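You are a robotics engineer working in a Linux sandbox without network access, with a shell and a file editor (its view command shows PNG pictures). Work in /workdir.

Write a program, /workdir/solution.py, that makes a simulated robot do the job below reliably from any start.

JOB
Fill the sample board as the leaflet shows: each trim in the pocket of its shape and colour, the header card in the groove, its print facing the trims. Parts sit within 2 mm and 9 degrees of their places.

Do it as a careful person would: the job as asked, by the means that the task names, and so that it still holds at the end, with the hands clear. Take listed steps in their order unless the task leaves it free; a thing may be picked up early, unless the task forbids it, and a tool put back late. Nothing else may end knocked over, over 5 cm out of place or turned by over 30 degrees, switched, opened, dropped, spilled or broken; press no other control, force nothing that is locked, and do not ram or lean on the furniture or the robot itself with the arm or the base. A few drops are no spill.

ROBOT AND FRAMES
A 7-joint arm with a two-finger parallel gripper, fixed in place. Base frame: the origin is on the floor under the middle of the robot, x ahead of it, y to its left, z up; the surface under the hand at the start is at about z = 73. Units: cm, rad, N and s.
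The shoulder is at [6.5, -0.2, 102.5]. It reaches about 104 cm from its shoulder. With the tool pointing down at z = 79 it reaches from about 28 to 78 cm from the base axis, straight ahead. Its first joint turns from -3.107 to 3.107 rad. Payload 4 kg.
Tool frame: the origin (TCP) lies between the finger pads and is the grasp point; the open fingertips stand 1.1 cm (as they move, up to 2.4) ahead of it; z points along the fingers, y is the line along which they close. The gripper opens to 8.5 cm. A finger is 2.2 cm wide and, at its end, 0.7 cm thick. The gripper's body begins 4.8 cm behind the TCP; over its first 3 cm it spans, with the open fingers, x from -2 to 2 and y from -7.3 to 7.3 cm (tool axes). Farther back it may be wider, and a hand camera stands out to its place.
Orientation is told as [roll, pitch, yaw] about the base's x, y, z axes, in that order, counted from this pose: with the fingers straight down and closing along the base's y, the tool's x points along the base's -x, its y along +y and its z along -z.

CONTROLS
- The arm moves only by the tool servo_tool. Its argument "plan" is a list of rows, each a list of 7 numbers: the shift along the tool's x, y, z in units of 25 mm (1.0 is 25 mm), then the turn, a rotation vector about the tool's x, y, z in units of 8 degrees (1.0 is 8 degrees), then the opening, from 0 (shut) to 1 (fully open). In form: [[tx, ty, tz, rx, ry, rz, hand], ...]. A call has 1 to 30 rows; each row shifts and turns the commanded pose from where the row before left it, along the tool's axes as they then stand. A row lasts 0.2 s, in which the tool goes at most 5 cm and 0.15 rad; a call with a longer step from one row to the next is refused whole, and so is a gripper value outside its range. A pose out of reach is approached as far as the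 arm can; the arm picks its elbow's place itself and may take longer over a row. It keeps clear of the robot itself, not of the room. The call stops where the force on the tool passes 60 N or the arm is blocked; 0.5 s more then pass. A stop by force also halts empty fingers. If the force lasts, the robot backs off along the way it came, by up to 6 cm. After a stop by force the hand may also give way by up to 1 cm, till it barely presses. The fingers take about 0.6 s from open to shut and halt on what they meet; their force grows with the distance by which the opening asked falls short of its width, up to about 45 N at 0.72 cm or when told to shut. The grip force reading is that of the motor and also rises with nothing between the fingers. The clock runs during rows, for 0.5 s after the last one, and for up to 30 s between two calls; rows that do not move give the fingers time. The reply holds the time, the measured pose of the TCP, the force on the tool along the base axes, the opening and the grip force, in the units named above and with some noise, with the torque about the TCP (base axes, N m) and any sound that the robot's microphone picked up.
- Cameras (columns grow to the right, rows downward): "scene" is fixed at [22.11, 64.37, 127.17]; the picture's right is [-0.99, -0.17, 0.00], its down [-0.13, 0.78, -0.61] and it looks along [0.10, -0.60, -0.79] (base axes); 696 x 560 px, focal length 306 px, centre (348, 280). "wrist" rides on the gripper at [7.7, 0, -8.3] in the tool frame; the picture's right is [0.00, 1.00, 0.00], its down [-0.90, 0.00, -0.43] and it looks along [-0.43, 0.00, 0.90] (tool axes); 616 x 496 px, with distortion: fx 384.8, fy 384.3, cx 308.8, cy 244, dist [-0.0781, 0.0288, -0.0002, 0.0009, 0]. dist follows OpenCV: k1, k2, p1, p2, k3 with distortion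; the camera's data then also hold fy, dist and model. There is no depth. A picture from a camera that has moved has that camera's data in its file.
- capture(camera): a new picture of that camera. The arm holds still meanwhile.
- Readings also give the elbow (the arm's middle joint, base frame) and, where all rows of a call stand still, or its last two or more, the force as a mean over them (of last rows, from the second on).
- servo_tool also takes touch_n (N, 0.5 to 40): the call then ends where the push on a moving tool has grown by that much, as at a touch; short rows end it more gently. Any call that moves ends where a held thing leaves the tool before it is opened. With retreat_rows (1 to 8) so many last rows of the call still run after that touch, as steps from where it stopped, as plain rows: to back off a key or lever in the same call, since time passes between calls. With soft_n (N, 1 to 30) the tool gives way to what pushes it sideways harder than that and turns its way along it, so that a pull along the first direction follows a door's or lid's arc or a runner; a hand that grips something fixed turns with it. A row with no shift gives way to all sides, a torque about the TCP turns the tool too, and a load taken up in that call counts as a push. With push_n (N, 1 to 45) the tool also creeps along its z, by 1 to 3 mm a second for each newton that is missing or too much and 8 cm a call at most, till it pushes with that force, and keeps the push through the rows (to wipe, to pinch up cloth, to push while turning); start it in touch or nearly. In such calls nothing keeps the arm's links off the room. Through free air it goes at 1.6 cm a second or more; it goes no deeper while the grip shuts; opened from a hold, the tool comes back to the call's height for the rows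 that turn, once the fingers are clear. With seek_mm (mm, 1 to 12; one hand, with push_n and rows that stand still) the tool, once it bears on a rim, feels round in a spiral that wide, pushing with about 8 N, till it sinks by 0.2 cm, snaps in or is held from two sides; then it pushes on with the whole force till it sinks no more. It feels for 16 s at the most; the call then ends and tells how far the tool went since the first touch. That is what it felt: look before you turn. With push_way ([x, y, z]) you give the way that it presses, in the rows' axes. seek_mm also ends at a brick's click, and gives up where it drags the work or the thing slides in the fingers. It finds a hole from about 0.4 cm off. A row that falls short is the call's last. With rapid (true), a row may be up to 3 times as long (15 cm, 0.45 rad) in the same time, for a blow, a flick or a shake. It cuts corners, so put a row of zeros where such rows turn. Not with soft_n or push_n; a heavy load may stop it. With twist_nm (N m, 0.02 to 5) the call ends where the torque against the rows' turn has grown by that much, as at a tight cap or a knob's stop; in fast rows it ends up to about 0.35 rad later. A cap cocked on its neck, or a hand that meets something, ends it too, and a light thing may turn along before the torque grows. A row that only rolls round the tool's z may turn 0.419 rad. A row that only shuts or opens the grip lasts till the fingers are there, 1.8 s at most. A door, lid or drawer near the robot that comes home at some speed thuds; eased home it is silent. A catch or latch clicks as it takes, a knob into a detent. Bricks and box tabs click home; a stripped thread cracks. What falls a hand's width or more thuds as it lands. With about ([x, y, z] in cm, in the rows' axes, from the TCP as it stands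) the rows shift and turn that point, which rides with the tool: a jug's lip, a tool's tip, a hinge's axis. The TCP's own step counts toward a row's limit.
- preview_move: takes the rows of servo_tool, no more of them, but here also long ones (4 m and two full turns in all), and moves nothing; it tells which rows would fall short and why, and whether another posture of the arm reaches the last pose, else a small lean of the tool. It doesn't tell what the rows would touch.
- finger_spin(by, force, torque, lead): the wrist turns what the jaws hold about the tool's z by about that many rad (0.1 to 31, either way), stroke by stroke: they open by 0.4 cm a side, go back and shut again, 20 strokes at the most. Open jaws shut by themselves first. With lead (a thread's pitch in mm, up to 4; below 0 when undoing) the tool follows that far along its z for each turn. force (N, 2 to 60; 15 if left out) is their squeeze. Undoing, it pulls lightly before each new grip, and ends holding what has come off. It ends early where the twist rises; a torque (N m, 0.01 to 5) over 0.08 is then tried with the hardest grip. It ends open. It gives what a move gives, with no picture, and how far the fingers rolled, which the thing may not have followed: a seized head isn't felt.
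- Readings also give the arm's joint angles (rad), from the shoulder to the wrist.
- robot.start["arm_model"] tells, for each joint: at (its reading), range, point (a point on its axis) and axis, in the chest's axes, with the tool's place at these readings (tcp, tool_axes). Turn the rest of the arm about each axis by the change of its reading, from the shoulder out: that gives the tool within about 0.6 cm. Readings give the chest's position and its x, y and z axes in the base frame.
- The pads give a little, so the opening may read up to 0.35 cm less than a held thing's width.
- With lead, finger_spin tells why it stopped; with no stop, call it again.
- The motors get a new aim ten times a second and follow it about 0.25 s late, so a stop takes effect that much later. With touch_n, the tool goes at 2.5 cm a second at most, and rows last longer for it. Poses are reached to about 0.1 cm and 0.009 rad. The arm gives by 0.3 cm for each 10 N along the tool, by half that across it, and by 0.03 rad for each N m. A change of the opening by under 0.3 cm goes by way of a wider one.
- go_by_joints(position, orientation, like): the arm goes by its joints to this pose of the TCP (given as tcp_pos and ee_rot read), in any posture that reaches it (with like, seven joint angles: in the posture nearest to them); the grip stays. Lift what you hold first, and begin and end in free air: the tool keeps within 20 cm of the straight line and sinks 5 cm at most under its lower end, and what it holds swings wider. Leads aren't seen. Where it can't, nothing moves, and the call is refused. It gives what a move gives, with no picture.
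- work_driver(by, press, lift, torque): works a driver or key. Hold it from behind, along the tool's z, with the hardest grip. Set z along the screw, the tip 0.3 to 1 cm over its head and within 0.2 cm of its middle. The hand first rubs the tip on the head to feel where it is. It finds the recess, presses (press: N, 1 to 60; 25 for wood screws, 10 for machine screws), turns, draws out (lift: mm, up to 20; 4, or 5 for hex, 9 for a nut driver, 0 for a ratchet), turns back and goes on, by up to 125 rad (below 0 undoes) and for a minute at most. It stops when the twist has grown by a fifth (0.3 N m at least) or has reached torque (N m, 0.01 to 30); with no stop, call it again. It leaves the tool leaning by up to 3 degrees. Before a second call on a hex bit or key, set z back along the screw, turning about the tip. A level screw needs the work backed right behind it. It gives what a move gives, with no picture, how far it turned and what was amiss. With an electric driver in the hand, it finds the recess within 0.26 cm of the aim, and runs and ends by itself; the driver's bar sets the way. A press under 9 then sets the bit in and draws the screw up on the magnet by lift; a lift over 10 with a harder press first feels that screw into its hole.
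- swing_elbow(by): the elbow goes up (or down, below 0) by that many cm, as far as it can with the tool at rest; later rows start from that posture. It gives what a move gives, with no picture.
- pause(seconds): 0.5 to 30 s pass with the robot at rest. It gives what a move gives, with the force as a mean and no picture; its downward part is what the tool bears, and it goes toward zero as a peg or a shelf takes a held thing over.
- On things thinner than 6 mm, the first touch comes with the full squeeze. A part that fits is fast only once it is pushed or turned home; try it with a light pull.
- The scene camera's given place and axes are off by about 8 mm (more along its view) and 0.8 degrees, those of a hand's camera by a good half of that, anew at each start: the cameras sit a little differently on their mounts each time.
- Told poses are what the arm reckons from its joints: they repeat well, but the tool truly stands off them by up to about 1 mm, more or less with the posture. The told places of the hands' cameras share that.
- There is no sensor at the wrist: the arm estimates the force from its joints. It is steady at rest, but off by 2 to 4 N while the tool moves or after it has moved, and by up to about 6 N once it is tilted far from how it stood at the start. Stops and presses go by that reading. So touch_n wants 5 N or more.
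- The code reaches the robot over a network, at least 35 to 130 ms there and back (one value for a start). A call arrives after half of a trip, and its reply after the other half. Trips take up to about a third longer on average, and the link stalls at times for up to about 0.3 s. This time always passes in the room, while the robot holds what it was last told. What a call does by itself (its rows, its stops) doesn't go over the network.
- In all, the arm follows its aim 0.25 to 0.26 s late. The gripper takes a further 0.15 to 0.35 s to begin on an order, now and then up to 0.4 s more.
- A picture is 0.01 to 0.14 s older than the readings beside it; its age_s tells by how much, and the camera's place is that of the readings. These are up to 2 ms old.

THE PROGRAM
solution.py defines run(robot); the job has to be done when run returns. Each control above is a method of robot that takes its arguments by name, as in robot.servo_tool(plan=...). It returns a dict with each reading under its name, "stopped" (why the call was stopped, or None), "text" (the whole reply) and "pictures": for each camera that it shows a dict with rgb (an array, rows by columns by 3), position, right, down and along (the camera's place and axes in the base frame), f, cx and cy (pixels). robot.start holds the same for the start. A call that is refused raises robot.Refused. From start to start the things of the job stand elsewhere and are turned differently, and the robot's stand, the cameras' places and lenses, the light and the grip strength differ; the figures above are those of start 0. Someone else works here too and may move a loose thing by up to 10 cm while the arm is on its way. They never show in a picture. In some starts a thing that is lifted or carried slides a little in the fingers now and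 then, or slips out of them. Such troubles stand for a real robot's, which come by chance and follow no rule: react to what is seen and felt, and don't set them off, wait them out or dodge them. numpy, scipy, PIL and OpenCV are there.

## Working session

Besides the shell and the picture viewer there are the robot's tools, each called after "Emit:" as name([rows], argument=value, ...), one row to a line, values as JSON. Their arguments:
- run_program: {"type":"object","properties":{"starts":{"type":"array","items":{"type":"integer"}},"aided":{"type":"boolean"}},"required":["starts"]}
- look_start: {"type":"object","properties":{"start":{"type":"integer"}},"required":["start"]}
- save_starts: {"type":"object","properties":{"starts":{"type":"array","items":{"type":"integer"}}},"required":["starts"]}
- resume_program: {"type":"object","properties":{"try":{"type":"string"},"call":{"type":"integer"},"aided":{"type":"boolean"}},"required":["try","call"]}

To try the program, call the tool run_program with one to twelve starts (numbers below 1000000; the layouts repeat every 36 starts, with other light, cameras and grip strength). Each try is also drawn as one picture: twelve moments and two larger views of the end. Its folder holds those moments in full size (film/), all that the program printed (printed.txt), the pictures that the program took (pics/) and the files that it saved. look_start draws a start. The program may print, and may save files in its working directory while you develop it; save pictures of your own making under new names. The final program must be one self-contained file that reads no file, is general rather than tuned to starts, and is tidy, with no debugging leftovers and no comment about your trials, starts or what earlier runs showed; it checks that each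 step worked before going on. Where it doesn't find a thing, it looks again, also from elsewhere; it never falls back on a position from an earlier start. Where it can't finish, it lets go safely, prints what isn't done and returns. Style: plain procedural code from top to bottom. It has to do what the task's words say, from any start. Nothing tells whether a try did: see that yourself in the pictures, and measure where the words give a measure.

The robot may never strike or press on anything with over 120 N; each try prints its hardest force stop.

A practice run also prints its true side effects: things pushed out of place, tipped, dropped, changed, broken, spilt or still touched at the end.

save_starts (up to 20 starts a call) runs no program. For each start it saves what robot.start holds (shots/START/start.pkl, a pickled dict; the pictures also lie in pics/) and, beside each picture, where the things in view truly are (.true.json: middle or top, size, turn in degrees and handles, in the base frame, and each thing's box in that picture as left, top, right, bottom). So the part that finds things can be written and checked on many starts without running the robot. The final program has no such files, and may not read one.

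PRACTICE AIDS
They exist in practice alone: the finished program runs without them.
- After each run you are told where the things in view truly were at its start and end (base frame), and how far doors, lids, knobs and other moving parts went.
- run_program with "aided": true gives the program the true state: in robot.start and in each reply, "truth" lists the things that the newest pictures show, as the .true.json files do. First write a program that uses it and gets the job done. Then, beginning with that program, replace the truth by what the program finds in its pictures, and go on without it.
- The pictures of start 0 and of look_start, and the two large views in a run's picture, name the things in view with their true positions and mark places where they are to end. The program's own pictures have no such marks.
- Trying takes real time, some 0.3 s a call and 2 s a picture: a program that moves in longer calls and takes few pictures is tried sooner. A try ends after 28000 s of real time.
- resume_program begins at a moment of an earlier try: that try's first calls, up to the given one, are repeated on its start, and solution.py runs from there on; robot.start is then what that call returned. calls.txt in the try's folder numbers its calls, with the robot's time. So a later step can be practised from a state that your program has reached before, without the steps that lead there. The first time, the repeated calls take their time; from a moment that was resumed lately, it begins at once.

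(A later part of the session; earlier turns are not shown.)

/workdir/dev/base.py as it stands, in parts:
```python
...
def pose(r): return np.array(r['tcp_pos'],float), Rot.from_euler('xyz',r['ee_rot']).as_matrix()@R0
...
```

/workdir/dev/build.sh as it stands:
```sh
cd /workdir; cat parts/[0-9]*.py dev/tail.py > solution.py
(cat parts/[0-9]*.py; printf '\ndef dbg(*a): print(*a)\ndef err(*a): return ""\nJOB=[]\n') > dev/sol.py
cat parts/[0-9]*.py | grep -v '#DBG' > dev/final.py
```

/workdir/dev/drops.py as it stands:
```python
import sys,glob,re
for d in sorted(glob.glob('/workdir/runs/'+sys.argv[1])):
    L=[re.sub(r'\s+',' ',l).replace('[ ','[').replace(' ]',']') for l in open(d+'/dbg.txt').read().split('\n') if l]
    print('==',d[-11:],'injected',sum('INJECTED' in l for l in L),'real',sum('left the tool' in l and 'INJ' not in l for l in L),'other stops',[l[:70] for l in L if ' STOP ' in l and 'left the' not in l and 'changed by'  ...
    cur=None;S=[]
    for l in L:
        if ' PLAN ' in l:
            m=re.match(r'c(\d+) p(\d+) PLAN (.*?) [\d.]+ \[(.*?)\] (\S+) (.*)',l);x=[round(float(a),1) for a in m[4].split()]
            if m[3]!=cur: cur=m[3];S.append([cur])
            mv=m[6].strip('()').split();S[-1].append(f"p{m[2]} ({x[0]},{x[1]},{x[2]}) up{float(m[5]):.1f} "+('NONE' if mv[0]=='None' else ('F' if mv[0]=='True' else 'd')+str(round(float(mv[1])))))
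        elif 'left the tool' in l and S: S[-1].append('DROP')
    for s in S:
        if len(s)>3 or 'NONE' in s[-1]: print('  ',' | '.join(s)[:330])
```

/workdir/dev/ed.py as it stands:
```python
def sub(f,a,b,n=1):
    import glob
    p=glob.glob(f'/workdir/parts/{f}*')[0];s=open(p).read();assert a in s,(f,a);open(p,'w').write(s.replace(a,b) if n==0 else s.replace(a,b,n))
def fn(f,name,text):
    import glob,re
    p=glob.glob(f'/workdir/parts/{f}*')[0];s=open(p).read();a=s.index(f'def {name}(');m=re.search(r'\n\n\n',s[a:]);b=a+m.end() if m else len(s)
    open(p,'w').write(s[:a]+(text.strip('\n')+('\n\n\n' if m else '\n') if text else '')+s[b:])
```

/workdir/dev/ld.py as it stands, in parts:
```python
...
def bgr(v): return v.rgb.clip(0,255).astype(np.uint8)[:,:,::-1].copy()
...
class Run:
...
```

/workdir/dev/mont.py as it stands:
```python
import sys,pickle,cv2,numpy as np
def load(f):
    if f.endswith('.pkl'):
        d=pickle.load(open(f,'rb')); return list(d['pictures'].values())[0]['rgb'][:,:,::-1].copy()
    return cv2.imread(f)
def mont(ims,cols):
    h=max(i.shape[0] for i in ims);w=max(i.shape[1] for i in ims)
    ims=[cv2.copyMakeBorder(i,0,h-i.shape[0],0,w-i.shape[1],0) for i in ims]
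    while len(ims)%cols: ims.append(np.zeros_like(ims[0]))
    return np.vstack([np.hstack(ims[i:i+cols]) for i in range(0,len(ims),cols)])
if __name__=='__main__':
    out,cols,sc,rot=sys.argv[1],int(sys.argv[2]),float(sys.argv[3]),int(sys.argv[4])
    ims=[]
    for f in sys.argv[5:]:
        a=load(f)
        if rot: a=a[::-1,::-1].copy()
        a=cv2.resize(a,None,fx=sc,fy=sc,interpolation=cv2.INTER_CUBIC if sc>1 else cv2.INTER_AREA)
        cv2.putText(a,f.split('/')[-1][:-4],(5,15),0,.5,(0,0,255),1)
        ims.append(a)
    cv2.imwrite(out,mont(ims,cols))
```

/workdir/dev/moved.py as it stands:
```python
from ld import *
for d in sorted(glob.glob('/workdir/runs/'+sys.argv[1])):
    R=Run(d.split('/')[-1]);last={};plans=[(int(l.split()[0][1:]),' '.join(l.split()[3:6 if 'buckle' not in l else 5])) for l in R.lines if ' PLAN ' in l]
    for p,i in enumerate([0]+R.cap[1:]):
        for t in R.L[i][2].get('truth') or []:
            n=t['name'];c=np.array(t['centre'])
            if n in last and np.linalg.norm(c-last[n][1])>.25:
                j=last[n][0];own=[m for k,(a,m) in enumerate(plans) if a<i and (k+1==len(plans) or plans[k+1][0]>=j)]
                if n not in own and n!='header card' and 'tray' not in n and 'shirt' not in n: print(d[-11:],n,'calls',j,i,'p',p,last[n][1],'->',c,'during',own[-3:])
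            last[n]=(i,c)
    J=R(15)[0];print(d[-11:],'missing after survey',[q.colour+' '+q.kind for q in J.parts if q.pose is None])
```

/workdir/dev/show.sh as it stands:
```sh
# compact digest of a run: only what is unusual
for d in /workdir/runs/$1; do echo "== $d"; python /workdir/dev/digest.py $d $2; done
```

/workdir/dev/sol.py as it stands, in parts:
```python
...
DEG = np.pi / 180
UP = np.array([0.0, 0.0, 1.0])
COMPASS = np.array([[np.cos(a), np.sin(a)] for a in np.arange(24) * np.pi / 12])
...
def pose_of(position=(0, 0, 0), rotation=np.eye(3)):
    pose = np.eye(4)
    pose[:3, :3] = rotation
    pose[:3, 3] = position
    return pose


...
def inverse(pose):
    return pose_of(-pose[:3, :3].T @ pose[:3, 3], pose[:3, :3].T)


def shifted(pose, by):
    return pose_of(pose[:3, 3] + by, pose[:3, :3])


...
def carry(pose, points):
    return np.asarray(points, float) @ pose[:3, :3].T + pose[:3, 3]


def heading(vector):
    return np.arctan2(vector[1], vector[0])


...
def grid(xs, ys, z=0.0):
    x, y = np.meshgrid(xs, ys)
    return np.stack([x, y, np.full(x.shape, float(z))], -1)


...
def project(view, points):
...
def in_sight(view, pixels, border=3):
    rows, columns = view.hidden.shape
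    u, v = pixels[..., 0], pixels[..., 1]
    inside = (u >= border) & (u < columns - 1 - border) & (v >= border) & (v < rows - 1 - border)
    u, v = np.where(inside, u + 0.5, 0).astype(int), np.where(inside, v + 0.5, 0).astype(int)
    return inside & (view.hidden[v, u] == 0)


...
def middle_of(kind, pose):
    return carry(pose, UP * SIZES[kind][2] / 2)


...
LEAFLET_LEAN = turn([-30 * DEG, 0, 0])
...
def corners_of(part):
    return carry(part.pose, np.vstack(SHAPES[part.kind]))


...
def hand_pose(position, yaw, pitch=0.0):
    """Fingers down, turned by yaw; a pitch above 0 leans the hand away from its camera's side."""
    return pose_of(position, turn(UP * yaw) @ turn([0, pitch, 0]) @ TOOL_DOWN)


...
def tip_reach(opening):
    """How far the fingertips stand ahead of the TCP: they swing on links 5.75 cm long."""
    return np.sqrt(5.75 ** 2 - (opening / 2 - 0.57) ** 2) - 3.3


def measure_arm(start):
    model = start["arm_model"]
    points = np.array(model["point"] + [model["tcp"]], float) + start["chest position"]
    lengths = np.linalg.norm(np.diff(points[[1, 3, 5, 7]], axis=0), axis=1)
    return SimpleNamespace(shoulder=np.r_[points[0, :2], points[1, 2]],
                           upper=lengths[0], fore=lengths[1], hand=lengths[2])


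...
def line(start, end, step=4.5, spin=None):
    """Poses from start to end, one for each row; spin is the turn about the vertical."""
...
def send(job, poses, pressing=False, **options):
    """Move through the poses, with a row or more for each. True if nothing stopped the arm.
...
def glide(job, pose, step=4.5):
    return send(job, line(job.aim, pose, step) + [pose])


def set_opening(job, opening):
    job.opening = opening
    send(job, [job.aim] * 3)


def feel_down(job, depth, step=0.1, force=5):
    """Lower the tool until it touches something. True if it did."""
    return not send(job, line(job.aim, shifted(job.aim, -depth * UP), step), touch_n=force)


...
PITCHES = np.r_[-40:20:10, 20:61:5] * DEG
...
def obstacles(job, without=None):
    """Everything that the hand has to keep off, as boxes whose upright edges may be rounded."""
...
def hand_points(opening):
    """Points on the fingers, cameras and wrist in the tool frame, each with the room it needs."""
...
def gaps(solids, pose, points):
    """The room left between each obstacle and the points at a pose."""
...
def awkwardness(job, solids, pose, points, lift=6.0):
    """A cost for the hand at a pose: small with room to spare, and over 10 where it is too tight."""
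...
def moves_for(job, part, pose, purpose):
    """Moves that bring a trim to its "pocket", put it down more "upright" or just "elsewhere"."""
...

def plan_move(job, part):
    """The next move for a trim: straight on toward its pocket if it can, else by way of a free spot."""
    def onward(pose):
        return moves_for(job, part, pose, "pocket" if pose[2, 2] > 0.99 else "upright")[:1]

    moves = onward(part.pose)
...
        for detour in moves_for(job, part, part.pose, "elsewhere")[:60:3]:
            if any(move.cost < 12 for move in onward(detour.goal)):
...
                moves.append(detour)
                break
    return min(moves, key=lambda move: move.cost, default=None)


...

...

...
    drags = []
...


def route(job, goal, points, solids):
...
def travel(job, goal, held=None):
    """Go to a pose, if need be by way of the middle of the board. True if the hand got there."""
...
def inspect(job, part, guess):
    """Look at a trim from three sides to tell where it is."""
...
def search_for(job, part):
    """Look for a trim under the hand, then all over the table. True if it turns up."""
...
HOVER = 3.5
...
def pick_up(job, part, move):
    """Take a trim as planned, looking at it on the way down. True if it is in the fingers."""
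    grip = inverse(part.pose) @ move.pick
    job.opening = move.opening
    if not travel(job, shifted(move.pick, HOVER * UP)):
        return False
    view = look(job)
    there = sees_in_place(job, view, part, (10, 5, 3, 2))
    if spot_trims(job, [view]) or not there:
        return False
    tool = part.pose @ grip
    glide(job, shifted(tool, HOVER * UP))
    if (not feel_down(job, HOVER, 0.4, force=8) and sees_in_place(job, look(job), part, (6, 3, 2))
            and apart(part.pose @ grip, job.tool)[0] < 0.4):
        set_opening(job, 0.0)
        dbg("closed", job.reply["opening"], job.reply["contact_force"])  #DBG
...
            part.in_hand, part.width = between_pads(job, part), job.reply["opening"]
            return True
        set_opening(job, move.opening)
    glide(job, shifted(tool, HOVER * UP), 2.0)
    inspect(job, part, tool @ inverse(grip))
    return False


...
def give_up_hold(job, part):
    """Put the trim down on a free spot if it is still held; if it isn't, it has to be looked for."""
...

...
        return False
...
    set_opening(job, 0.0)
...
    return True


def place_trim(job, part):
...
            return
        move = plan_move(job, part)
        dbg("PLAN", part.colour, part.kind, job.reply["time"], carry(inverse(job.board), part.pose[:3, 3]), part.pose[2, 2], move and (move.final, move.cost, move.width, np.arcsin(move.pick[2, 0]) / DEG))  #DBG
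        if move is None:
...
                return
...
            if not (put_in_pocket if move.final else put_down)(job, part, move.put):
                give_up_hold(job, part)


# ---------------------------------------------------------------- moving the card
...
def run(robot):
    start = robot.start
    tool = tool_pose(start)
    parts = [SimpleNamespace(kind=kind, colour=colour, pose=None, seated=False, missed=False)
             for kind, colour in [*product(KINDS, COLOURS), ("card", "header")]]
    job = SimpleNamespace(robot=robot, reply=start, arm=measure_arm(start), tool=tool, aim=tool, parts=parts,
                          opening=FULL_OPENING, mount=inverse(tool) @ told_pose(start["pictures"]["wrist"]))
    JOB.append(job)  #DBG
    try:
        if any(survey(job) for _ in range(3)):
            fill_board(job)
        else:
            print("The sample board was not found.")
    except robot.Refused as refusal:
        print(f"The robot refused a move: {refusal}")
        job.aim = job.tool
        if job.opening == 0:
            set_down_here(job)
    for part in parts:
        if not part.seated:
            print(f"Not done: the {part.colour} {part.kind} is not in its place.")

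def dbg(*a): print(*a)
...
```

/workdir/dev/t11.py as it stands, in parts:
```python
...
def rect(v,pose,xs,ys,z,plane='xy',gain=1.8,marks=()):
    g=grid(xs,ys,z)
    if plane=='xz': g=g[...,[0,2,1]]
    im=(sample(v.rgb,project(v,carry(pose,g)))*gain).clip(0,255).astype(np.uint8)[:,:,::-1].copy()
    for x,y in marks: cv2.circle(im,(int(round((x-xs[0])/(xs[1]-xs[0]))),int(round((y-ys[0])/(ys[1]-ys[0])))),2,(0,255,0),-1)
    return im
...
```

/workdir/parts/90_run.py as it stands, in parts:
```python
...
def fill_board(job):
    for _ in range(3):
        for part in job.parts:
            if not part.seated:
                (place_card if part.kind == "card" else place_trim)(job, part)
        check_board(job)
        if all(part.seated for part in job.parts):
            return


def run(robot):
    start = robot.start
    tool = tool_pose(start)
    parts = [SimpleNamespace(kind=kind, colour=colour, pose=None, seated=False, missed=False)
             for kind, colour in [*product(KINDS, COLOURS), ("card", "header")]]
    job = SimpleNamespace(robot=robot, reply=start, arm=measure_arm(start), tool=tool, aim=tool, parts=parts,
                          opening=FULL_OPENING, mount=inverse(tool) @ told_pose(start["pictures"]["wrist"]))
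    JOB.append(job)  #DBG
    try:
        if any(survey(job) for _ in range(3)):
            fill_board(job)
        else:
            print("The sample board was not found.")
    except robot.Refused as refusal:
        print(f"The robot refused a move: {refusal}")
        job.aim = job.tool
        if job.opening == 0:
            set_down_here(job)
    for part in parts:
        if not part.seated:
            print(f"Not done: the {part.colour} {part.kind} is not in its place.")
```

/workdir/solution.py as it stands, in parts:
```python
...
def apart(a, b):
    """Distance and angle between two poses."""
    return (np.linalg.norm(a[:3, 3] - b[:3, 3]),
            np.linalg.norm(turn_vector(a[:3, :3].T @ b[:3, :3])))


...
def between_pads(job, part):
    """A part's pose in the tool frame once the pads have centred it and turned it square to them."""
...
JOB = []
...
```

View /workdir/v/a.png

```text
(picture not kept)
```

```bash
cd /workdir/dev && grep -c "def drag" ../parts/*.py | grep -v ":0"; cat > /tmp/e7.py <<'E'
import sys; sys.path.insert(0,'/workdir/dev')
from ed import *
fn('60','plan_move','''
def plan_move(job, part):
    """The next move for a trim: straight on toward its pocket if it can, else by way of a free spot."""
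    def onward(pose):
        return moves_for(job, part, pose, "pocket" if pose[2, 2] > 0.99 else "upright")[:1]

    moves = onward(part.pose)
    if not moves or moves[0].cost > 12 or part.missed:
        for detour in moves_for(job, part, part.pose, "elsewhere")[:60:3]:
            if any(move.cost < 12 for move in onward(detour.goal)):
                detour.cost += -4 if part.missed else 4
                moves.append(detour)
                break
    return min(moves, key=lambda move: move.cost, default=None)


def plan_drag(job, part):
    """Where the shut fingertips can bear on a trim, and the shift that brings it into the open."""
    solids, points = obstacles(job, without=part), hand_points(0.0)
    corners = corners_of(part)
    body = np.c_[corners + 0.3 * UP, np.zeros(len(corners))]

    def room(shift):
        spaces = np.array([gaps(solids, pose_of(shift * t), body) for t in np.linspace(0.2, 1, 5)])
        return 10 * min(spaces.min(), 0) - np.exp(-spaces[-1] / 1.5).sum()

    shift = max((np.r_[way * length, 0] for way in COMPASS for length in (1.5, 2.5, 4.0)), key=room)
    top = np.r_[middle_of(part.kind, part.pose)[:2], corners[:, 2].max()]
    drags = []
    for way, pitch in product(COMPASS, PITCHES[abs(PITCHES) < 31 * DEG]):
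        tool = hand_pose(top, heading(way), pitch) @ pose_of((1.1 * np.sign(pitch), 0, -tip_reach(0)))
        cost = sum(awkwardness(job, solids, pose, points) for pose in (tool, shifted(tool, shift)))
        if cost < np.inf:
            drags.append(SimpleNamespace(cost=cost + 6 * abs(pitch), tool=tool, shift=shift))
    return min(drags, key=lambda drag: drag.cost, default=None)
''')
sub('80','''        if abs(job.reply["opening"] - move.width) < 0.45:
''','''        part.missed = abs(job.reply["opening"] - move.width) > 0.45
        if not part.missed:
''')
fn('80','place_trim','''
def drag_out(job, part):
    """Draw a trim that can't be gripped into the open, under a light press. True if there was a way."""
    drag = plan_drag(job, part)
    if drag is None:
        return False
    dbg("DRAG", drag.cost, drag.shift @ job.board[:3, :3], np.arcsin(drag.tool[2, 0]) / DEG)  #DBG
    set_opening(job, 0.0)
    if travel(job, shifted(drag.tool, 1.5 * UP)) and feel_down(job, 1.9):
        pressed = shifted(job.aim, -0.15 * UP)
        send(job, [pressed] + line(pressed, shifted(pressed, drag.shift), 0.2), pressing=True, touch_n=12)
    glide(job, shifted(job.aim, HOVER * UP), 0.5)
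    inspect(job, part, shifted(part.pose, drag.shift))
    return True


def place_trim(job, part):
    for _ in range(12):
        if (part.pose is None and not search_for(job, part)) or part.seated:
            return
        move = plan_move(job, part)
        dbg("PLAN", part.colour, part.kind, job.reply["time"], carry(inverse(job.board), part.pose[:3, 3]), part.pose[2, 2], move and (move.final, move.cost, move.width, np.arcsin(move.pick[2, 0]) / DEG))  #DBG
        if move is None:
            if not drag_out(job, part):
                return
        elif pick_up(job, part, move):
            if not (put_in_pocket if move.final else put_down)(job, part, move.put):
                give_up_hold(job, part)
''')
sub('90','''pose=None, seated=False, in_hand=None, width=None)''','''pose=None, seated=False, missed=False)''')
E
python /tmp/e7.py; sh build.sh; python - <<'E'
from ld import *
for d,p,n in (('013_start6',41,'yellow twin lock'),('013_start12',66,'red bell end'),('013_start11',71,'green bell end')):
    R=Run(d);job=R(p)[0];q=job.P[n];q.missed=True;t=time.time()
    m=plan_move(job,q);print(n,m and (m.cost,np.arcsin(m.pick[2,0])/DEG),len(moves_for(job,q,q.pose,'elsewhere')),time.time()-t)
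    for dd in moves_for(job,q,q.pose,'elsewhere')[:9:3]: print('   onward',[x.cost for x in moves_for(job,q,dd.goal,'upright')[:1]])
    g=plan_drag(job,q);print('  drag',g and (g.cost,g.shift@job.board[:3,:3],np.arcsin(g.tool[2,0])/DEG));q.pose=shifted(q.pose,g.shift);m=plan_move(job,q);print('  then',m and m.cost)
E
sed -n '1,4p;130,133p' ../runs/013_start6/calls.txt | cut -c1-100; grep -n "PLAN yellow twin" ../runs/013_start6/dbg.txt | cut -c1-50;  grep "PLAN red bell" ../runs/013_start12/dbg.txt | cut -c1-50
```

```text
yellow twin lock None 0 0.16128873825073242
  drag (2.540603741943105, array([-3.86, -1.04,  0.  ]), 10.0)
  then 11.30862688380251
red bell end None 0 0.9737911224365234
  drag (3.47306394157855, array([2.17, 1.25, 0.  ]), -10.0)
  then -1.3121666269503018
green bell end (-0.28083387107589086, 0.0) 423 1.297633409500122
   onward [6.085806245127523]
   onward [5.031325707582953]
   onward [5.9859836561134285]
  drag (0.0005655274370836595, array([-1.02, -3.87,  0.  ]), 0.0)
  then -0.2815313159207169
1 5.8 s servo_tool
2 5.9 s capture
3 11.6 s servo_tool
4 11.6 s capture
130 221.3 s capture
131 226.6 s servo_tool
132 226.6 s capture
133 229.6 s servo_tool
67:c102 p34 PLAN yellow twin lock 173.400 [-15.322
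77:c118 p40 PLAN yellow twin lock 196.800 [-14.83 
306:c443 p140 PLAN yellow twin lock 817.300 [-14.8
324:c449 p142 PLAN yellow twin lock 835.000 [-14.8
c180 p59 PLAN red bell end 317.100 [18.455 17.352 
c196 p65 PLAN red bell end 346.300 [3.413 3.389 2.
c558 p186 PLAN red bell end 1061.600 [3.43  3.389 
c564 p188 PLAN red bell end 1079.900 [3.428 3.432 
```

```bash
cd /workdir/dev && cat > /tmp/e8.py <<'E'
import sys; sys.path.insert(0,'/workdir/dev')
from ed import *
sub('80','''        part.missed = abs(job.reply["opening"] - move.width) > 0.45
        if not part.missed:
            part.in_hand, part.width = between_pads(job, part), job.reply["opening"]
            return True
''','''        if abs(job.reply["opening"] - move.width) < 0.45:
            part.in_hand, part.width, part.misses = between_pads(job, part), job.reply["opening"], 0
            return True
        part.misses += 1
''')
sub('90','missed=False','misses=0')
sub('60','''    """The next move for a trim: straight on toward its pocket if it can, else by way of a free spot."""''','''    """The next move for a trim: straight on toward its pocket if it can, else by way of a free spot.

    After a grip has missed, these two take turns.
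    """''')
sub('60','or part.missed:','or part.misses % 2:')
sub('60','-4 if part.missed else 4','-4 if part.misses % 2 else 4')
E
python /tmp/e8.py; sh build.sh; cat > resume.py <<'E'
# dev only: solution.py with the job's state of earlier moments built in
from ld import *
import base64,os,zlib
os.system('sh /workdir/dev/build.sh');S=[]
for a in sys.argv[1:]:
    d,p=a.split(':');R=Run(d);i=R.cap[int(p)];S.append(R.L[i][2]['job']);print(d,'call',i-1)
open('/workdir/solution.py','a').write(f'''
import base64, zlib
DROP = 0.0
def survey(job):
    S = [_pk.loads(s) for s in _pk.loads(zlib.decompress(base64.b64decode({base64.b64encode(zlib.compress(pickle.dumps(S)))!r})))]
    s = min(S, key=lambda s: apart(s['tool'], job.tool)[0]); s.pop('reply'); vars(job).update(s)
    for q in job.parts: q.misses = 0
    return True
_run2 = run
def run(robot):
    if 'wrist' not in robot.start.get('pictures', {{}}): robot.start['pictures'] = robot.capture(camera='wrist')['pictures']
    _run2(robot); print('unseated', [q.colour + q.kind for q in JOB[0].parts if not q.seated])
''')
E
sed -i 's/    for part in parts:\n        if not part.seated/XX/' ../parts/90_run.py; python - <<'E'
from ed import *
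sub('90','''    for part in parts:
        if not part.seated:
            print''','''    for part in job.parts:
        if not part.seated:
            print''')
E
python resume.py 013_start6:140 013_start12:186
```

```text
013_start6 call 442
013_start12 call 557
```

Emit:
resume_program(try="013_start6", call=443, aided=true)

```text
start 6: the program crashed; ended at 817 s after 0 calls; force stops 0; side effects: none; picture: runs/014_start6/film.png
truly, at the start (base frame, cm): red buckle middle [47.7, 9.7, 73.6], turned -15.0 degrees; yellow buckle middle [25.6, 44.8, 74.0], turned -152.0 degrees; green buckle middle [24.1, 31.7, 73.6], turned -5.0 degrees; blue buckle middle [61.4, 22.5, 74.0], turned -111.0 degrees; red bell end middle [64.9, 32.5, 74.4], turned -24.0 degrees; yellow bell end middle [10.3, 49.2, 74.0], turned -99.0 degrees; green bell end middle [20.5, 41.3, 74.0], turned -163.0 degrees; blue bell end middle [52.2, 4.2, 74.0], turned -149.0 degrees; red twin lock middle [16.4, 38.2, 74.3], turned 137.0 degrees; yellow twin lock middle [45.0, 61.0, 74.3], turned 59.0 degrees; green twin lock middle [23.1, 52.3, 74.7], turned -130.0 degrees; blue twin lock middle [58.8, 26.6, 74.7], turned -41.0 degrees; red drum lock middle [73.1, 24.9, 74.4], turned 78.0 degrees; yellow drum lock middle [43.4, 55.4, 74.4], turned 82.0 degrees; green drum lock middle [61.5, 39.3, 74.4], turned -34.0 degrees; blue drum lock middle [69.4, 35.6, 74.4], turned 40.0 degrees
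truly, at the end (base frame, cm): red buckle middle [33.4, 39.1, 75.0], turned -45.0 degrees; yellow buckle middle [37.1, 35.3, 75.0], turned 135.0 degrees; green buckle middle [40.9, 31.5, 75.0], turned -45.0 degrees; blue buckle middle [44.8, 27.7, 75.0], turned 135.0 degrees; red bell end middle [36.2, 42.0, 75.4], turned -24.0 degrees; yellow bell end middle [40.0, 38.1, 75.4], turned -99.0 degrees; green bell end middle [43.8, 34.3, 75.4], turned -163.0 degrees; blue bell end middle [47.7, 30.5, 75.4], turned -149.0 degrees; red twin lock middle [38.7, 44.4, 75.7], turned 135.0 degrees; yellow twin lock middle [47.5, 61.0, 73.6], turned 60.0 degrees; green twin lock middle [46.3, 36.8, 75.7], turned 135.0 degrees; blue twin lock middle [50.1, 32.9, 75.7], turned -45.0 degrees; red drum lock middle [41.0, 46.9, 75.8], turned 138.0 degrees; yellow drum lock middle [44.9, 43.1, 75.8], turned 157.0 degrees; green drum lock middle [48.7, 39.3, 75.8], turned -75.0 degrees; blue drum lock middle [52.6, 35.4, 75.8], turned 40.0 degrees
Traceback (most recent call last):
  File "solution.py", line 1742, in run
    _run2(robot); print('unseated', [q.colour + q.kind for q in JOB[0].parts if not q.seated])
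    ~~~~~^^^^^^^
  File "solution.py", line 1726, in run
    _RNG.append(np.random.default_rng(int(np.asarray(robot.start['pictures']['scene']['rgb']).sum()) + 1))
                                                     ~~~~~~~~~~~~~~~~~~~~~~~^^^^^^^^^
KeyError: 'scene'
```

Emit:
resume_program(try="013_start12", call=558, aided=true)

```text
start 12: the program crashed; ended at 1062 s after 0 calls; force stops 0; side effects: none; picture: runs/015_start12/film.png
truly, at the start (base frame, cm): red buckle middle [72.7, -5.5, 73.6], turned -167.0 degrees; yellow buckle middle [69.2, 44.5, 73.6], turned 121.0 degrees; green buckle middle [72.9, 51.4, 73.6], turned 84.0 degrees; blue buckle middle [61.7, 2.5, 74.0], turned 3.0 degrees; red bell end middle [69.6, 7.5, 74.0], turned -89.0 degrees; yellow bell end middle [65.6, 39.5, 74.0], turned -138.0 degrees; green bell end middle [51.4, 43.8, 74.4], turned -35.0 degrees; blue bell end middle [36.1, 2.2, 74.0], turned -130.0 degrees; red twin lock middle [69.8, 39.3, 74.3], turned -32.0 degrees; yellow twin lock middle [37.8, 35.0, 74.3], turned 146.0 degrees; green twin lock middle [36.1, 52.3, 74.3], turned 174.0 degrees; blue twin lock middle [43.7, 4.1, 74.7], turned 128.0 degrees; red drum lock middle [48.0, 0.7, 74.8], turned 113.0 degrees; yellow drum lock middle [37.4, 45.7, 74.4], turned -2.0 degrees; green drum lock middle [35.1, 16.0, 74.4], turned 128.0 degrees; blue drum lock middle [70.7, 0.4, 74.4], turned 9.0 degrees
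truly, at the end (base frame, cm): red buckle middle [46.2, 34.1, 75.0], turned -90.0 degrees; yellow buckle middle [46.2, 28.7, 75.0], turned -90.0 degrees; green buckle middle [46.2, 23.3, 75.0], turned 90.0 degrees; blue buckle middle [46.2, 17.9, 75.0], turned 90.0 degrees; red bell end middle [55.6, 22.5, 75.8], turned -8.0 degrees; yellow bell end middle [50.2, 28.7, 75.4], turned 177.0 degrees; green bell end middle [50.2, 23.3, 75.4], turned -25.0 degrees; blue bell end middle [50.2, 17.9, 75.4], turned -130.0 degrees; red twin lock middle [53.7, 34.1, 75.7], turned -90.0 degrees; yellow twin lock middle [53.8, 28.7, 75.7], turned 90.0 degrees; green twin lock middle [53.7, 23.3, 75.7], turned 90.0 degrees; blue twin lock middle [53.7, 17.9, 75.7], turned 90.0 degrees; red drum lock middle [57.2, 34.1, 75.8], turned 113.0 degrees; yellow drum lock middle [57.3, 28.6, 75.8], turned -2.0 degrees; green drum lock middle [57.3, 23.3, 75.8], turned 128.0 degrees; blue drum lock middle [57.2, 17.9, 75.8], turned 9.0 degrees
Traceback (most recent call last):
  File "solution.py", line 1742, in run
    _run2(robot); print('unseated', [q.colour + q.kind for q in JOB[0].parts if not q.seated])
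    ~~~~~^^^^^^^
  File "solution.py", line 1726, in run
    _RNG.append(np.random.default_rng(int(np.asarray(robot.start['pictures']['scene']['rgb']).sum()) + 1))
                                                     ~~~~~~~~~~~~~~~~~~~~~~~^^^^^^^^^
KeyError: 'scene'
```

```bash
cd /workdir/dev && sed -i "s/robot.start\['pictures'\]\['scene'\]\['rgb'\]/robot.start['pictures']['wrist']['rgb']/" tail.py && python - <<'E'
s=open('resume.py').read()
s=s.replace("_run2 = run\n","_run2 = run\ndef measure_arm(start): return None\n")
s=s.replace("    _run2(robot);","    for k, x in robot.pause(seconds=0.5).items(): robot.start.setdefault(k, x)\n    _run2(robot);")
open('resume.py','w').write(s)
E
python resume.py 013_start6:140 013_start12:186
```

```text
013_start6 call 442
013_start12 call 557
```

Emit:
resume_program(try="013_start6", call=443, aided=true)

```text
start 6: the program ran to its end; ended at 968 s after 70 calls; force stops 0; side effects: none; picture: runs/016_start6/film.png
truly, at the start (base frame, cm): red buckle middle [47.7, 9.7, 73.6], turned -15.0 degrees; yellow buckle middle [25.6, 44.8, 74.0], turned -152.0 degrees; green buckle middle [24.1, 31.7, 73.6], turned -5.0 degrees; blue buckle middle [61.4, 22.5, 74.0], turned -111.0 degrees; red bell end middle [64.9, 32.5, 74.4], turned -24.0 degrees; yellow bell end middle [10.3, 49.2, 74.0], turned -99.0 degrees; green bell end middle [20.5, 41.3, 74.0], turned -163.0 degrees; blue bell end middle [52.2, 4.2, 74.0], turned -149.0 degrees; red twin lock middle [16.4, 38.2, 74.3], turned 137.0 degrees; yellow twin lock middle [45.0, 61.0, 74.3], turned 59.0 degrees; green twin lock middle [23.1, 52.3, 74.7], turned -130.0 degrees; blue twin lock middle [58.8, 26.6, 74.7], turned -41.0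 degrees; red drum lock middle [73.1, 24.9, 74.4], turned 78.0 degrees; yellow drum lock middle [43.4, 55.4, 74.4], turned 82.0 degrees; green drum lock middle [61.5, 39.3, 74.4], turned -34.0 degrees; blue drum lock middle [69.4, 35.6, 74.4], turned 40.0 degrees
truly, at the end (base frame, cm): red buckle middle [33.4, 39.1, 75.0], turned -45.0 degrees; yellow buckle middle [37.1, 35.3, 75.0], turned 135.0 degrees; green buckle middle [40.9, 31.5, 75.0], turned -45.0 degrees; blue buckle middle [44.8, 27.7, 75.0], turned 135.0 degrees; red bell end middle [36.2, 42.0, 75.4], turned -24.0 degrees; yellow bell end middle [40.0, 38.1, 75.4], turned -99.0 degrees; green bell end middle [43.8, 34.3, 75.4], turned -163.0 degrees; blue bell end middle [47.7, 30.5, 75.4], turned -149.0 degrees; red twin lock middle [38.7, 44.4, 75.7], turned 135.0 degrees; yellow twin lock middle [42.3, 40.6, 75.7], turned 136.0 degrees; green twin lock middle [46.3, 36.8, 75.7], turned 135.0 degrees; blue twin lock middle [50.1, 32.9, 75.7], turned -45.0 degrees; red drum lock middle [41.0, 46.9, 75.8], turned 138.0 degrees; yellow drum lock middle [44.9, 43.1, 75.8], turned 157.0 degrees; green drum lock middle [48.7, 39.3, 75.8], turned -75.0 degrees; blue drum lock middle [52.6, 35.4, 75.8], turned 40.0 degrees
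real 84 cpu 6
unseated []
```

Emit:
resume_program(try="013_start12", call=558, aided=true)

```text
start 12: the program ran to its end; ended at 1324 s after 101 calls; force stops 0; side effects: none; picture: runs/017_start12/film.png
truly, at the start (base frame, cm): red buckle middle [72.7, -5.5, 73.6], turned -167.0 degrees; yellow buckle middle [69.2, 44.5, 73.6], turned 121.0 degrees; green buckle middle [72.9, 51.4, 73.6], turned 84.0 degrees; blue buckle middle [61.7, 2.5, 74.0], turned 3.0 degrees; red bell end middle [69.6, 7.5, 74.0], turned -89.0 degrees; yellow bell end middle [65.6, 39.5, 74.0], turned -138.0 degrees; green bell end middle [51.4, 43.8, 74.4], turned -35.0 degrees; blue bell end middle [36.1, 2.2, 74.0], turned -130.0 degrees; red twin lock middle [69.8, 39.3, 74.3], turned -32.0 degrees; yellow twin lock middle [37.8, 35.0, 74.3], turned 146.0 degrees; green twin lock middle [36.1, 52.3, 74.3], turned 174.0 degrees; blue twin lock middle [43.7, 4.1, 74.7], turned 128.0 degrees; red drum lock middle [48.0, 0.7, 74.8], turned 113.0 degrees; yellow drum lock middle [37.4, 45.7, 74.4], turned -2.0 degrees; green drum lock middle [35.1, 16.0, 74.4], turned 128.0 degrees; blue drum lock middle [70.7, 0.4, 74.4], turned 9.0 degrees
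truly, at the end (base frame, cm): red buckle middle [46.2, 34.1, 75.0], turned -90.0 degrees; yellow buckle middle [46.2, 28.7, 75.0], turned -90.0 degrees; green buckle middle [46.2, 23.3, 75.0], turned 90.0 degrees; blue buckle middle [46.2, 17.9, 75.0], turned 90.0 degrees; red bell end middle [50.3, 34.1, 75.4], turned -69.0 degrees; yellow bell end middle [50.2, 28.7, 75.4], turned 177.0 degrees; green bell end middle [50.2, 23.3, 75.4], turned -25.0 degrees; blue bell end middle [50.2, 17.9, 75.4], turned -130.0 degrees; red twin lock middle [53.7, 34.1, 75.7], turned -90.0 degrees; yellow twin lock middle [53.8, 28.7, 75.7], turned 90.0 degrees; green twin lock middle [53.7, 23.2, 75.7], turned 90.0 degrees; blue twin lock middle [53.7, 17.8, 75.7], turned 90.0 degrees; red drum lock middle [57.2, 34.1, 75.8], turned 113.0 degrees; yellow drum lock middle [57.3, 28.6, 75.8], turned -2.0 degrees; green drum lock middle [57.3, 23.2, 75.8], turned 132.0 degrees; blue drum lock middle [57.2, 17.9, 75.8], turned 9.0 degrees
real 147 cpu 13
unseated []
```

```bash
cd /workdir/dev && python drops.py '01[67]_*'; grep -h -A2 DRAG ../runs/01[67]_*/dbg.txt | cut -c1-130; python moved.py '01[67]_*' 2>&1 | grep -v survey | head
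```

```text
== /016_start6 injected 0 real 0 other stops []
   yellow twin lock | p0 (-14.9,19.1,-1.1) up0.0 NONE | p3 (-18.6,18.0,-1.1) up0.0 d28 | p9 (-20.1,1.0,-0.7) up0.0 d6 | p15 (-20.8,-1.7,-1.3) up1.0 F1
== 017_start12 injected 0 real 1 other stops []
   red bell end | p0 (3.4,3.4,2.0) up-1.0 NONE | p3 (5.5,4.7,0.8) up0.0 d44 | DROP | p9 (2.1,3.0,0.7) up0.0 NONE | p12 (2.0,3.3,0.8) up0.0 NONE | p15 (1.6,3.3,0.8) up0.0 NONE | p18 (1.6,3.4,0.8) up0.0 NONE | p21 (1.5,3.0,0.0) up1.0 NONE | p24 (0.2,3.8,0.0) up1.0 F8
c0 p0 DRAG 2.541 [-3.861 -1.044  0.   ] 10.000
c3 p0 STOP stopped in row 20: the force on the tool changed by as much  0.384 0.003 [-0.2, -0.1, 1.4] 0.000 [1.021, 1.281, 0.431, 
c11 p3 seat? yellow twin lock 0.000 [0. 0.] 0.000
--
c0 p0 DRAG 3.442 [2.168 1.245 0.   ] -10.000
c3 p0 STOP stopped in row 20: the force on the tool changed by as much  0.388 0.002 [0.3, -0.6, 0.7] 0.000 [0.867, 1.127, 1.061, 1
c11 p3 board ([-0.005 -0.066 -0.003] 0.026)
--
c26 p9 DRAG 20.367 [2.417 0.639 0.   ] -30.000
c29 p9 STOP stopped in row 20: the force on the tool changed by as much  0.312 0.006 [-1.2, -0.2, 1.6] 0.000 [1.244, 1.031, 0.918,
c37 p12 board ([ 0.005 -0.036 -0.012] -0.127)
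--
c37 p12 DRAG 8.271 [-1.5    0.002  0.   ] -30.000
c40 p12 STOP stopped in row 20: the force on the tool changed by as much  0.289 0.002 [0.8, 0.1, 2.0] 0.000 [0.593, 1.333, 0.972, 
c48 p15 board ([0.016 0.037 0.011] 0.049)
--
c48 p15 DRAG 8.396 [ 4.    -0.008  0.   ] -30.000
c51 p15 STOP stopped in row 20: the force on the tool changed by as much  0.289 0.002 [1.6, -0.4, 1.7] 0.000 [0.588, 1.321, 0.918,
c59 p18 board ([-0.021 -0.004 -0.005] -0.062)
--
c59 p18 DRAG 6.574 [-2.414  0.649  0.   ] -30.000
c62 p18 STOP stopped in row 20: the force on the tool changed by as much  0.334 0.004 [1.4, -1.3, 2.6] 0.000 [0.586, 1.328, 0.925,
c70 p21 board ([0.022 0.007 0.019] 0.142)
--
c70 p21 DRAG 2.868 [-1.296  0.754  0.   ] 10.000
c73 p21 STOP stopped in row 20: the force on the tool changed by as much  0.394 0.004 [0.4, -0.6, 2.1] 0.000 [1.031, 0.99, 1.037, 
c81 p24 board ([ 0.031 -0.037 -0.   ] -0.078)
```

```bash
cd /workdir/dev && cat > t21.py <<'E'
from ld import *
from t11 import rect
best=[]
for d in ('012_start2','012_start0','011_start3','011_start17','012_start4'):
    R=Run(d)
    for p in range(15,len(R.cap)):
        dd=R.L[R.cap[p]][2];j=pickle.loads(dd['job']);cam=j['tool']@j['mount'];F=j['fixtures']['leaflet']@pose_of(rotation=LEAFLET_LEAN)
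        pic=dd['pictures']['wrist'];v=SimpleNamespace(pose=cam,focal=np.array([pic['f'],pic['fy']]),centre=np.array([pic['cx'],pic['cy']]),dist=np.array(pic['dist']),hidden=np.zeros((400,616),np.uint8))
        sc=[]
        for x,z in ((-14,18),(0,6),(14,6)):
            c=project(v,carry(F,[(x-6,0,z-5),(x+6,0,z-5),(x+6,0,z+5),(x-6,0,z+5)]));sc.append(cv2.contourArea(c.astype(np.float32))*in_sight(v,c).all()*((carry(inverse(cam),carry(F,(x,0,z))))[2]>3))
        best.append((sc,d,p))
ims=[]
for k,(x,z) in enumerate(((-14,18),(0,6),(14,6))):
    sc,d,p=max(best,key=lambda b:b[0][k]);job,v=Run(d)(p);print(sc,d,p)
    ims.append(rect(v,job.fixtures['leaflet']@pose_of(rotation=LEAFLET_LEAN),np.arange(x-7.5,x+7.5,.03)[:500],np.arange(z+7.5,z-6,-.03)[:450],0,'xz',gain=1.3))
job,v=Run('012_start2')(90);ims.append(rect(v,job.board,np.arange(-12,12,.048)[:500],np.arange(11,-12,-.048)[:450],.8,gain=1.3))
cv2.imwrite('../v/a.png',np.vstack([np.hstack(ims[:2]),np.hstack(ims[2:])]))
E
python t21.py
```

```text
[0.0, 0.0, 0.0] 012_start2 15
[0.0, 0.0, 0.0] 012_start2 15
[0.0, 0.0, 0.0] 012_start2 15
```

View /workdir/v/a.png

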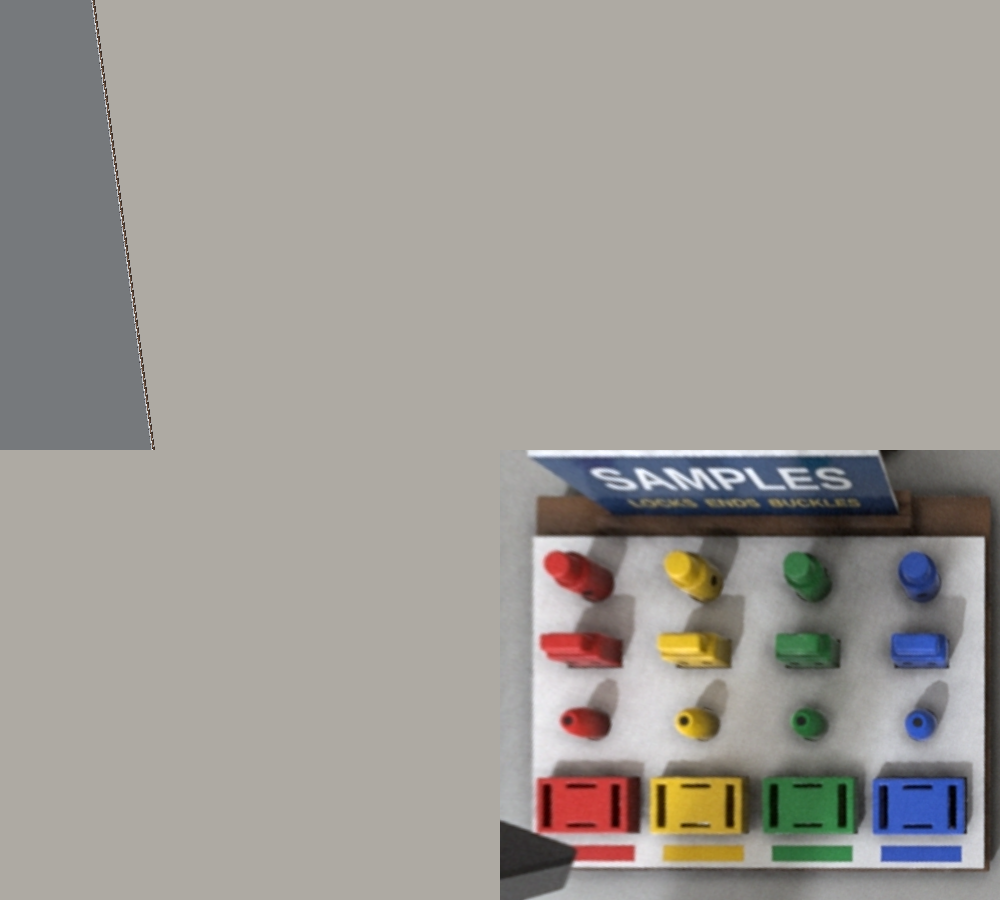

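```bash
cd /workdir/dev && ls ../v | head -40 | tr '\n' ' '; cat > t21.py <<'E'
from ld import *
from t11 import rect
xs,zs=np.arange(-21,21,.036),np.arange(30,0,-.036)
cand=[]
for d in sorted(glob.glob('/workdir/runs/01[123]_*')):
    R=Run(d.split('/')[-1]);J=pickle.loads(R.L[R.cap[15]][2]['job']);F=J['fixtures']['leaflet']@pose_of(rotation=LEAFLET_LEAN)
    G=carry(F,grid(xs[::30],zs[::30])[...,[0,2,1]])
    for p in range(1,len(R.cap)):
        dd=R.L[R.cap[p]][2];j=pickle.loads(dd['job']);cam=j['tool']@J['mount']
        pic=dd['pictures']['wrist'];v=SimpleNamespace(pose=cam,focal=np.array([pic['f'],pic['fy']]),centre=np.array([pic['cx'],pic['cy']]),dist=np.array(pic['dist']),hidden=np.zeros((330,616),np.uint8))
        P=project(v,G);res=np.minimum(np.linalg.norm(np.gradient(P,axis=0),axis=-1),np.linalg.norm(np.gradient(P,axis=1),axis=-1))*in_sight(v,P)*(carry(inverse(F),cam[:3,3])[1]<-6)
        cand.append((np.sqrt(res).sum(),d.split('/')[-1],p))
cand.sort(reverse=True);print(cand[:3]);ims=[]
for _,d,p in cand[:2]: ims.append(bgr(Run(d)(p)[1]))
cv2.imwrite('../v/a.png',np.hstack(ims))
E
python t21.py
```

```text
a.png b.png c.png sc0.png sc1.png sc2.png sc3.png wr0.png wr1.png wr2.png wr3.png [(2101.411563924533, '011_start3', 11), (2099.13944044888, '012_start5', 11), (2017.6719217503382, '012_start2', 11)]
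```

View /workdir/v/a.png

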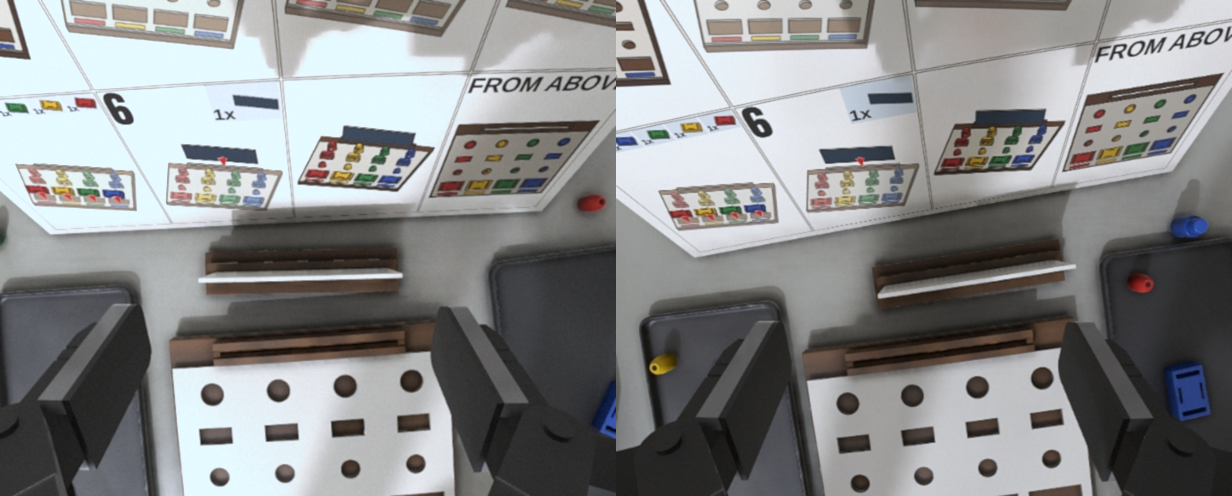

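```bash
cd /workdir/dev && cat > t22.py <<'E'
from ld import *
from t11 import rect
T=[(4.5,7.5),(-15.5,6.5),(-5.5,6.5)];cand=[[] for t in T]
for d in sorted(glob.glob('/workdir/runs/01[0123]_*')):
    R=Run(d.split('/')[-1]);J=pickle.loads(R.L[R.cap[15]][2]['job']);F=J['fixtures']['leaflet']@pose_of(rotation=LEAFLET_LEAN)
    for p in range(1,len(R.cap)):
        dd=R.L[R.cap[p]][2];j=pickle.loads(dd['job']);cam=j['tool']@J['mount']
        pic=dd['pictures']['wrist'];v=SimpleNamespace(pose=cam,focal=np.array([pic['f'],pic['fy']]),centre=np.array([pic['cx'],pic['cy']]),dist=np.array(pic['dist']),hidden=np.zeros((400,616),np.uint8))
        for k,(x,z) in enumerate(T):
            P=project(v,carry(F,grid(x+np.arange(-3,3.1),z+np.arange(-1.5,1.6))[...,[0,2,1]]));res=np.minimum(np.linalg.norm(np.gradient(P,axis=0),axis=-1),np.linalg.norm(np.gradient(P,axis=1),axis=-1))*in_sight(v,P)*(carry(inverse(F),cam[:3,3])[1]<-5)
            cand[k].append((res.min(),d.split('/')[-1],p))
ims=[]
for (x,z),c in zip(T[:2],cand):
    s,d,p=max(c);print(s,d,p);R=Run(d);job,v=R(p)
    ims.append(rect(v,R(15)[0].fixtures['leaflet']@pose_of(rotation=LEAFLET_LEAN),x+np.arange(-300,300)*.018,z-np.arange(-170,230)*.018,0,'xz',gain=1.3))
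cv2.imwrite('../v/a.png',np.hstack(ims))
E
python t22.py
```

```text
15.17156988054256 010_start3 129
27.382609697999637 012_start2 67
```

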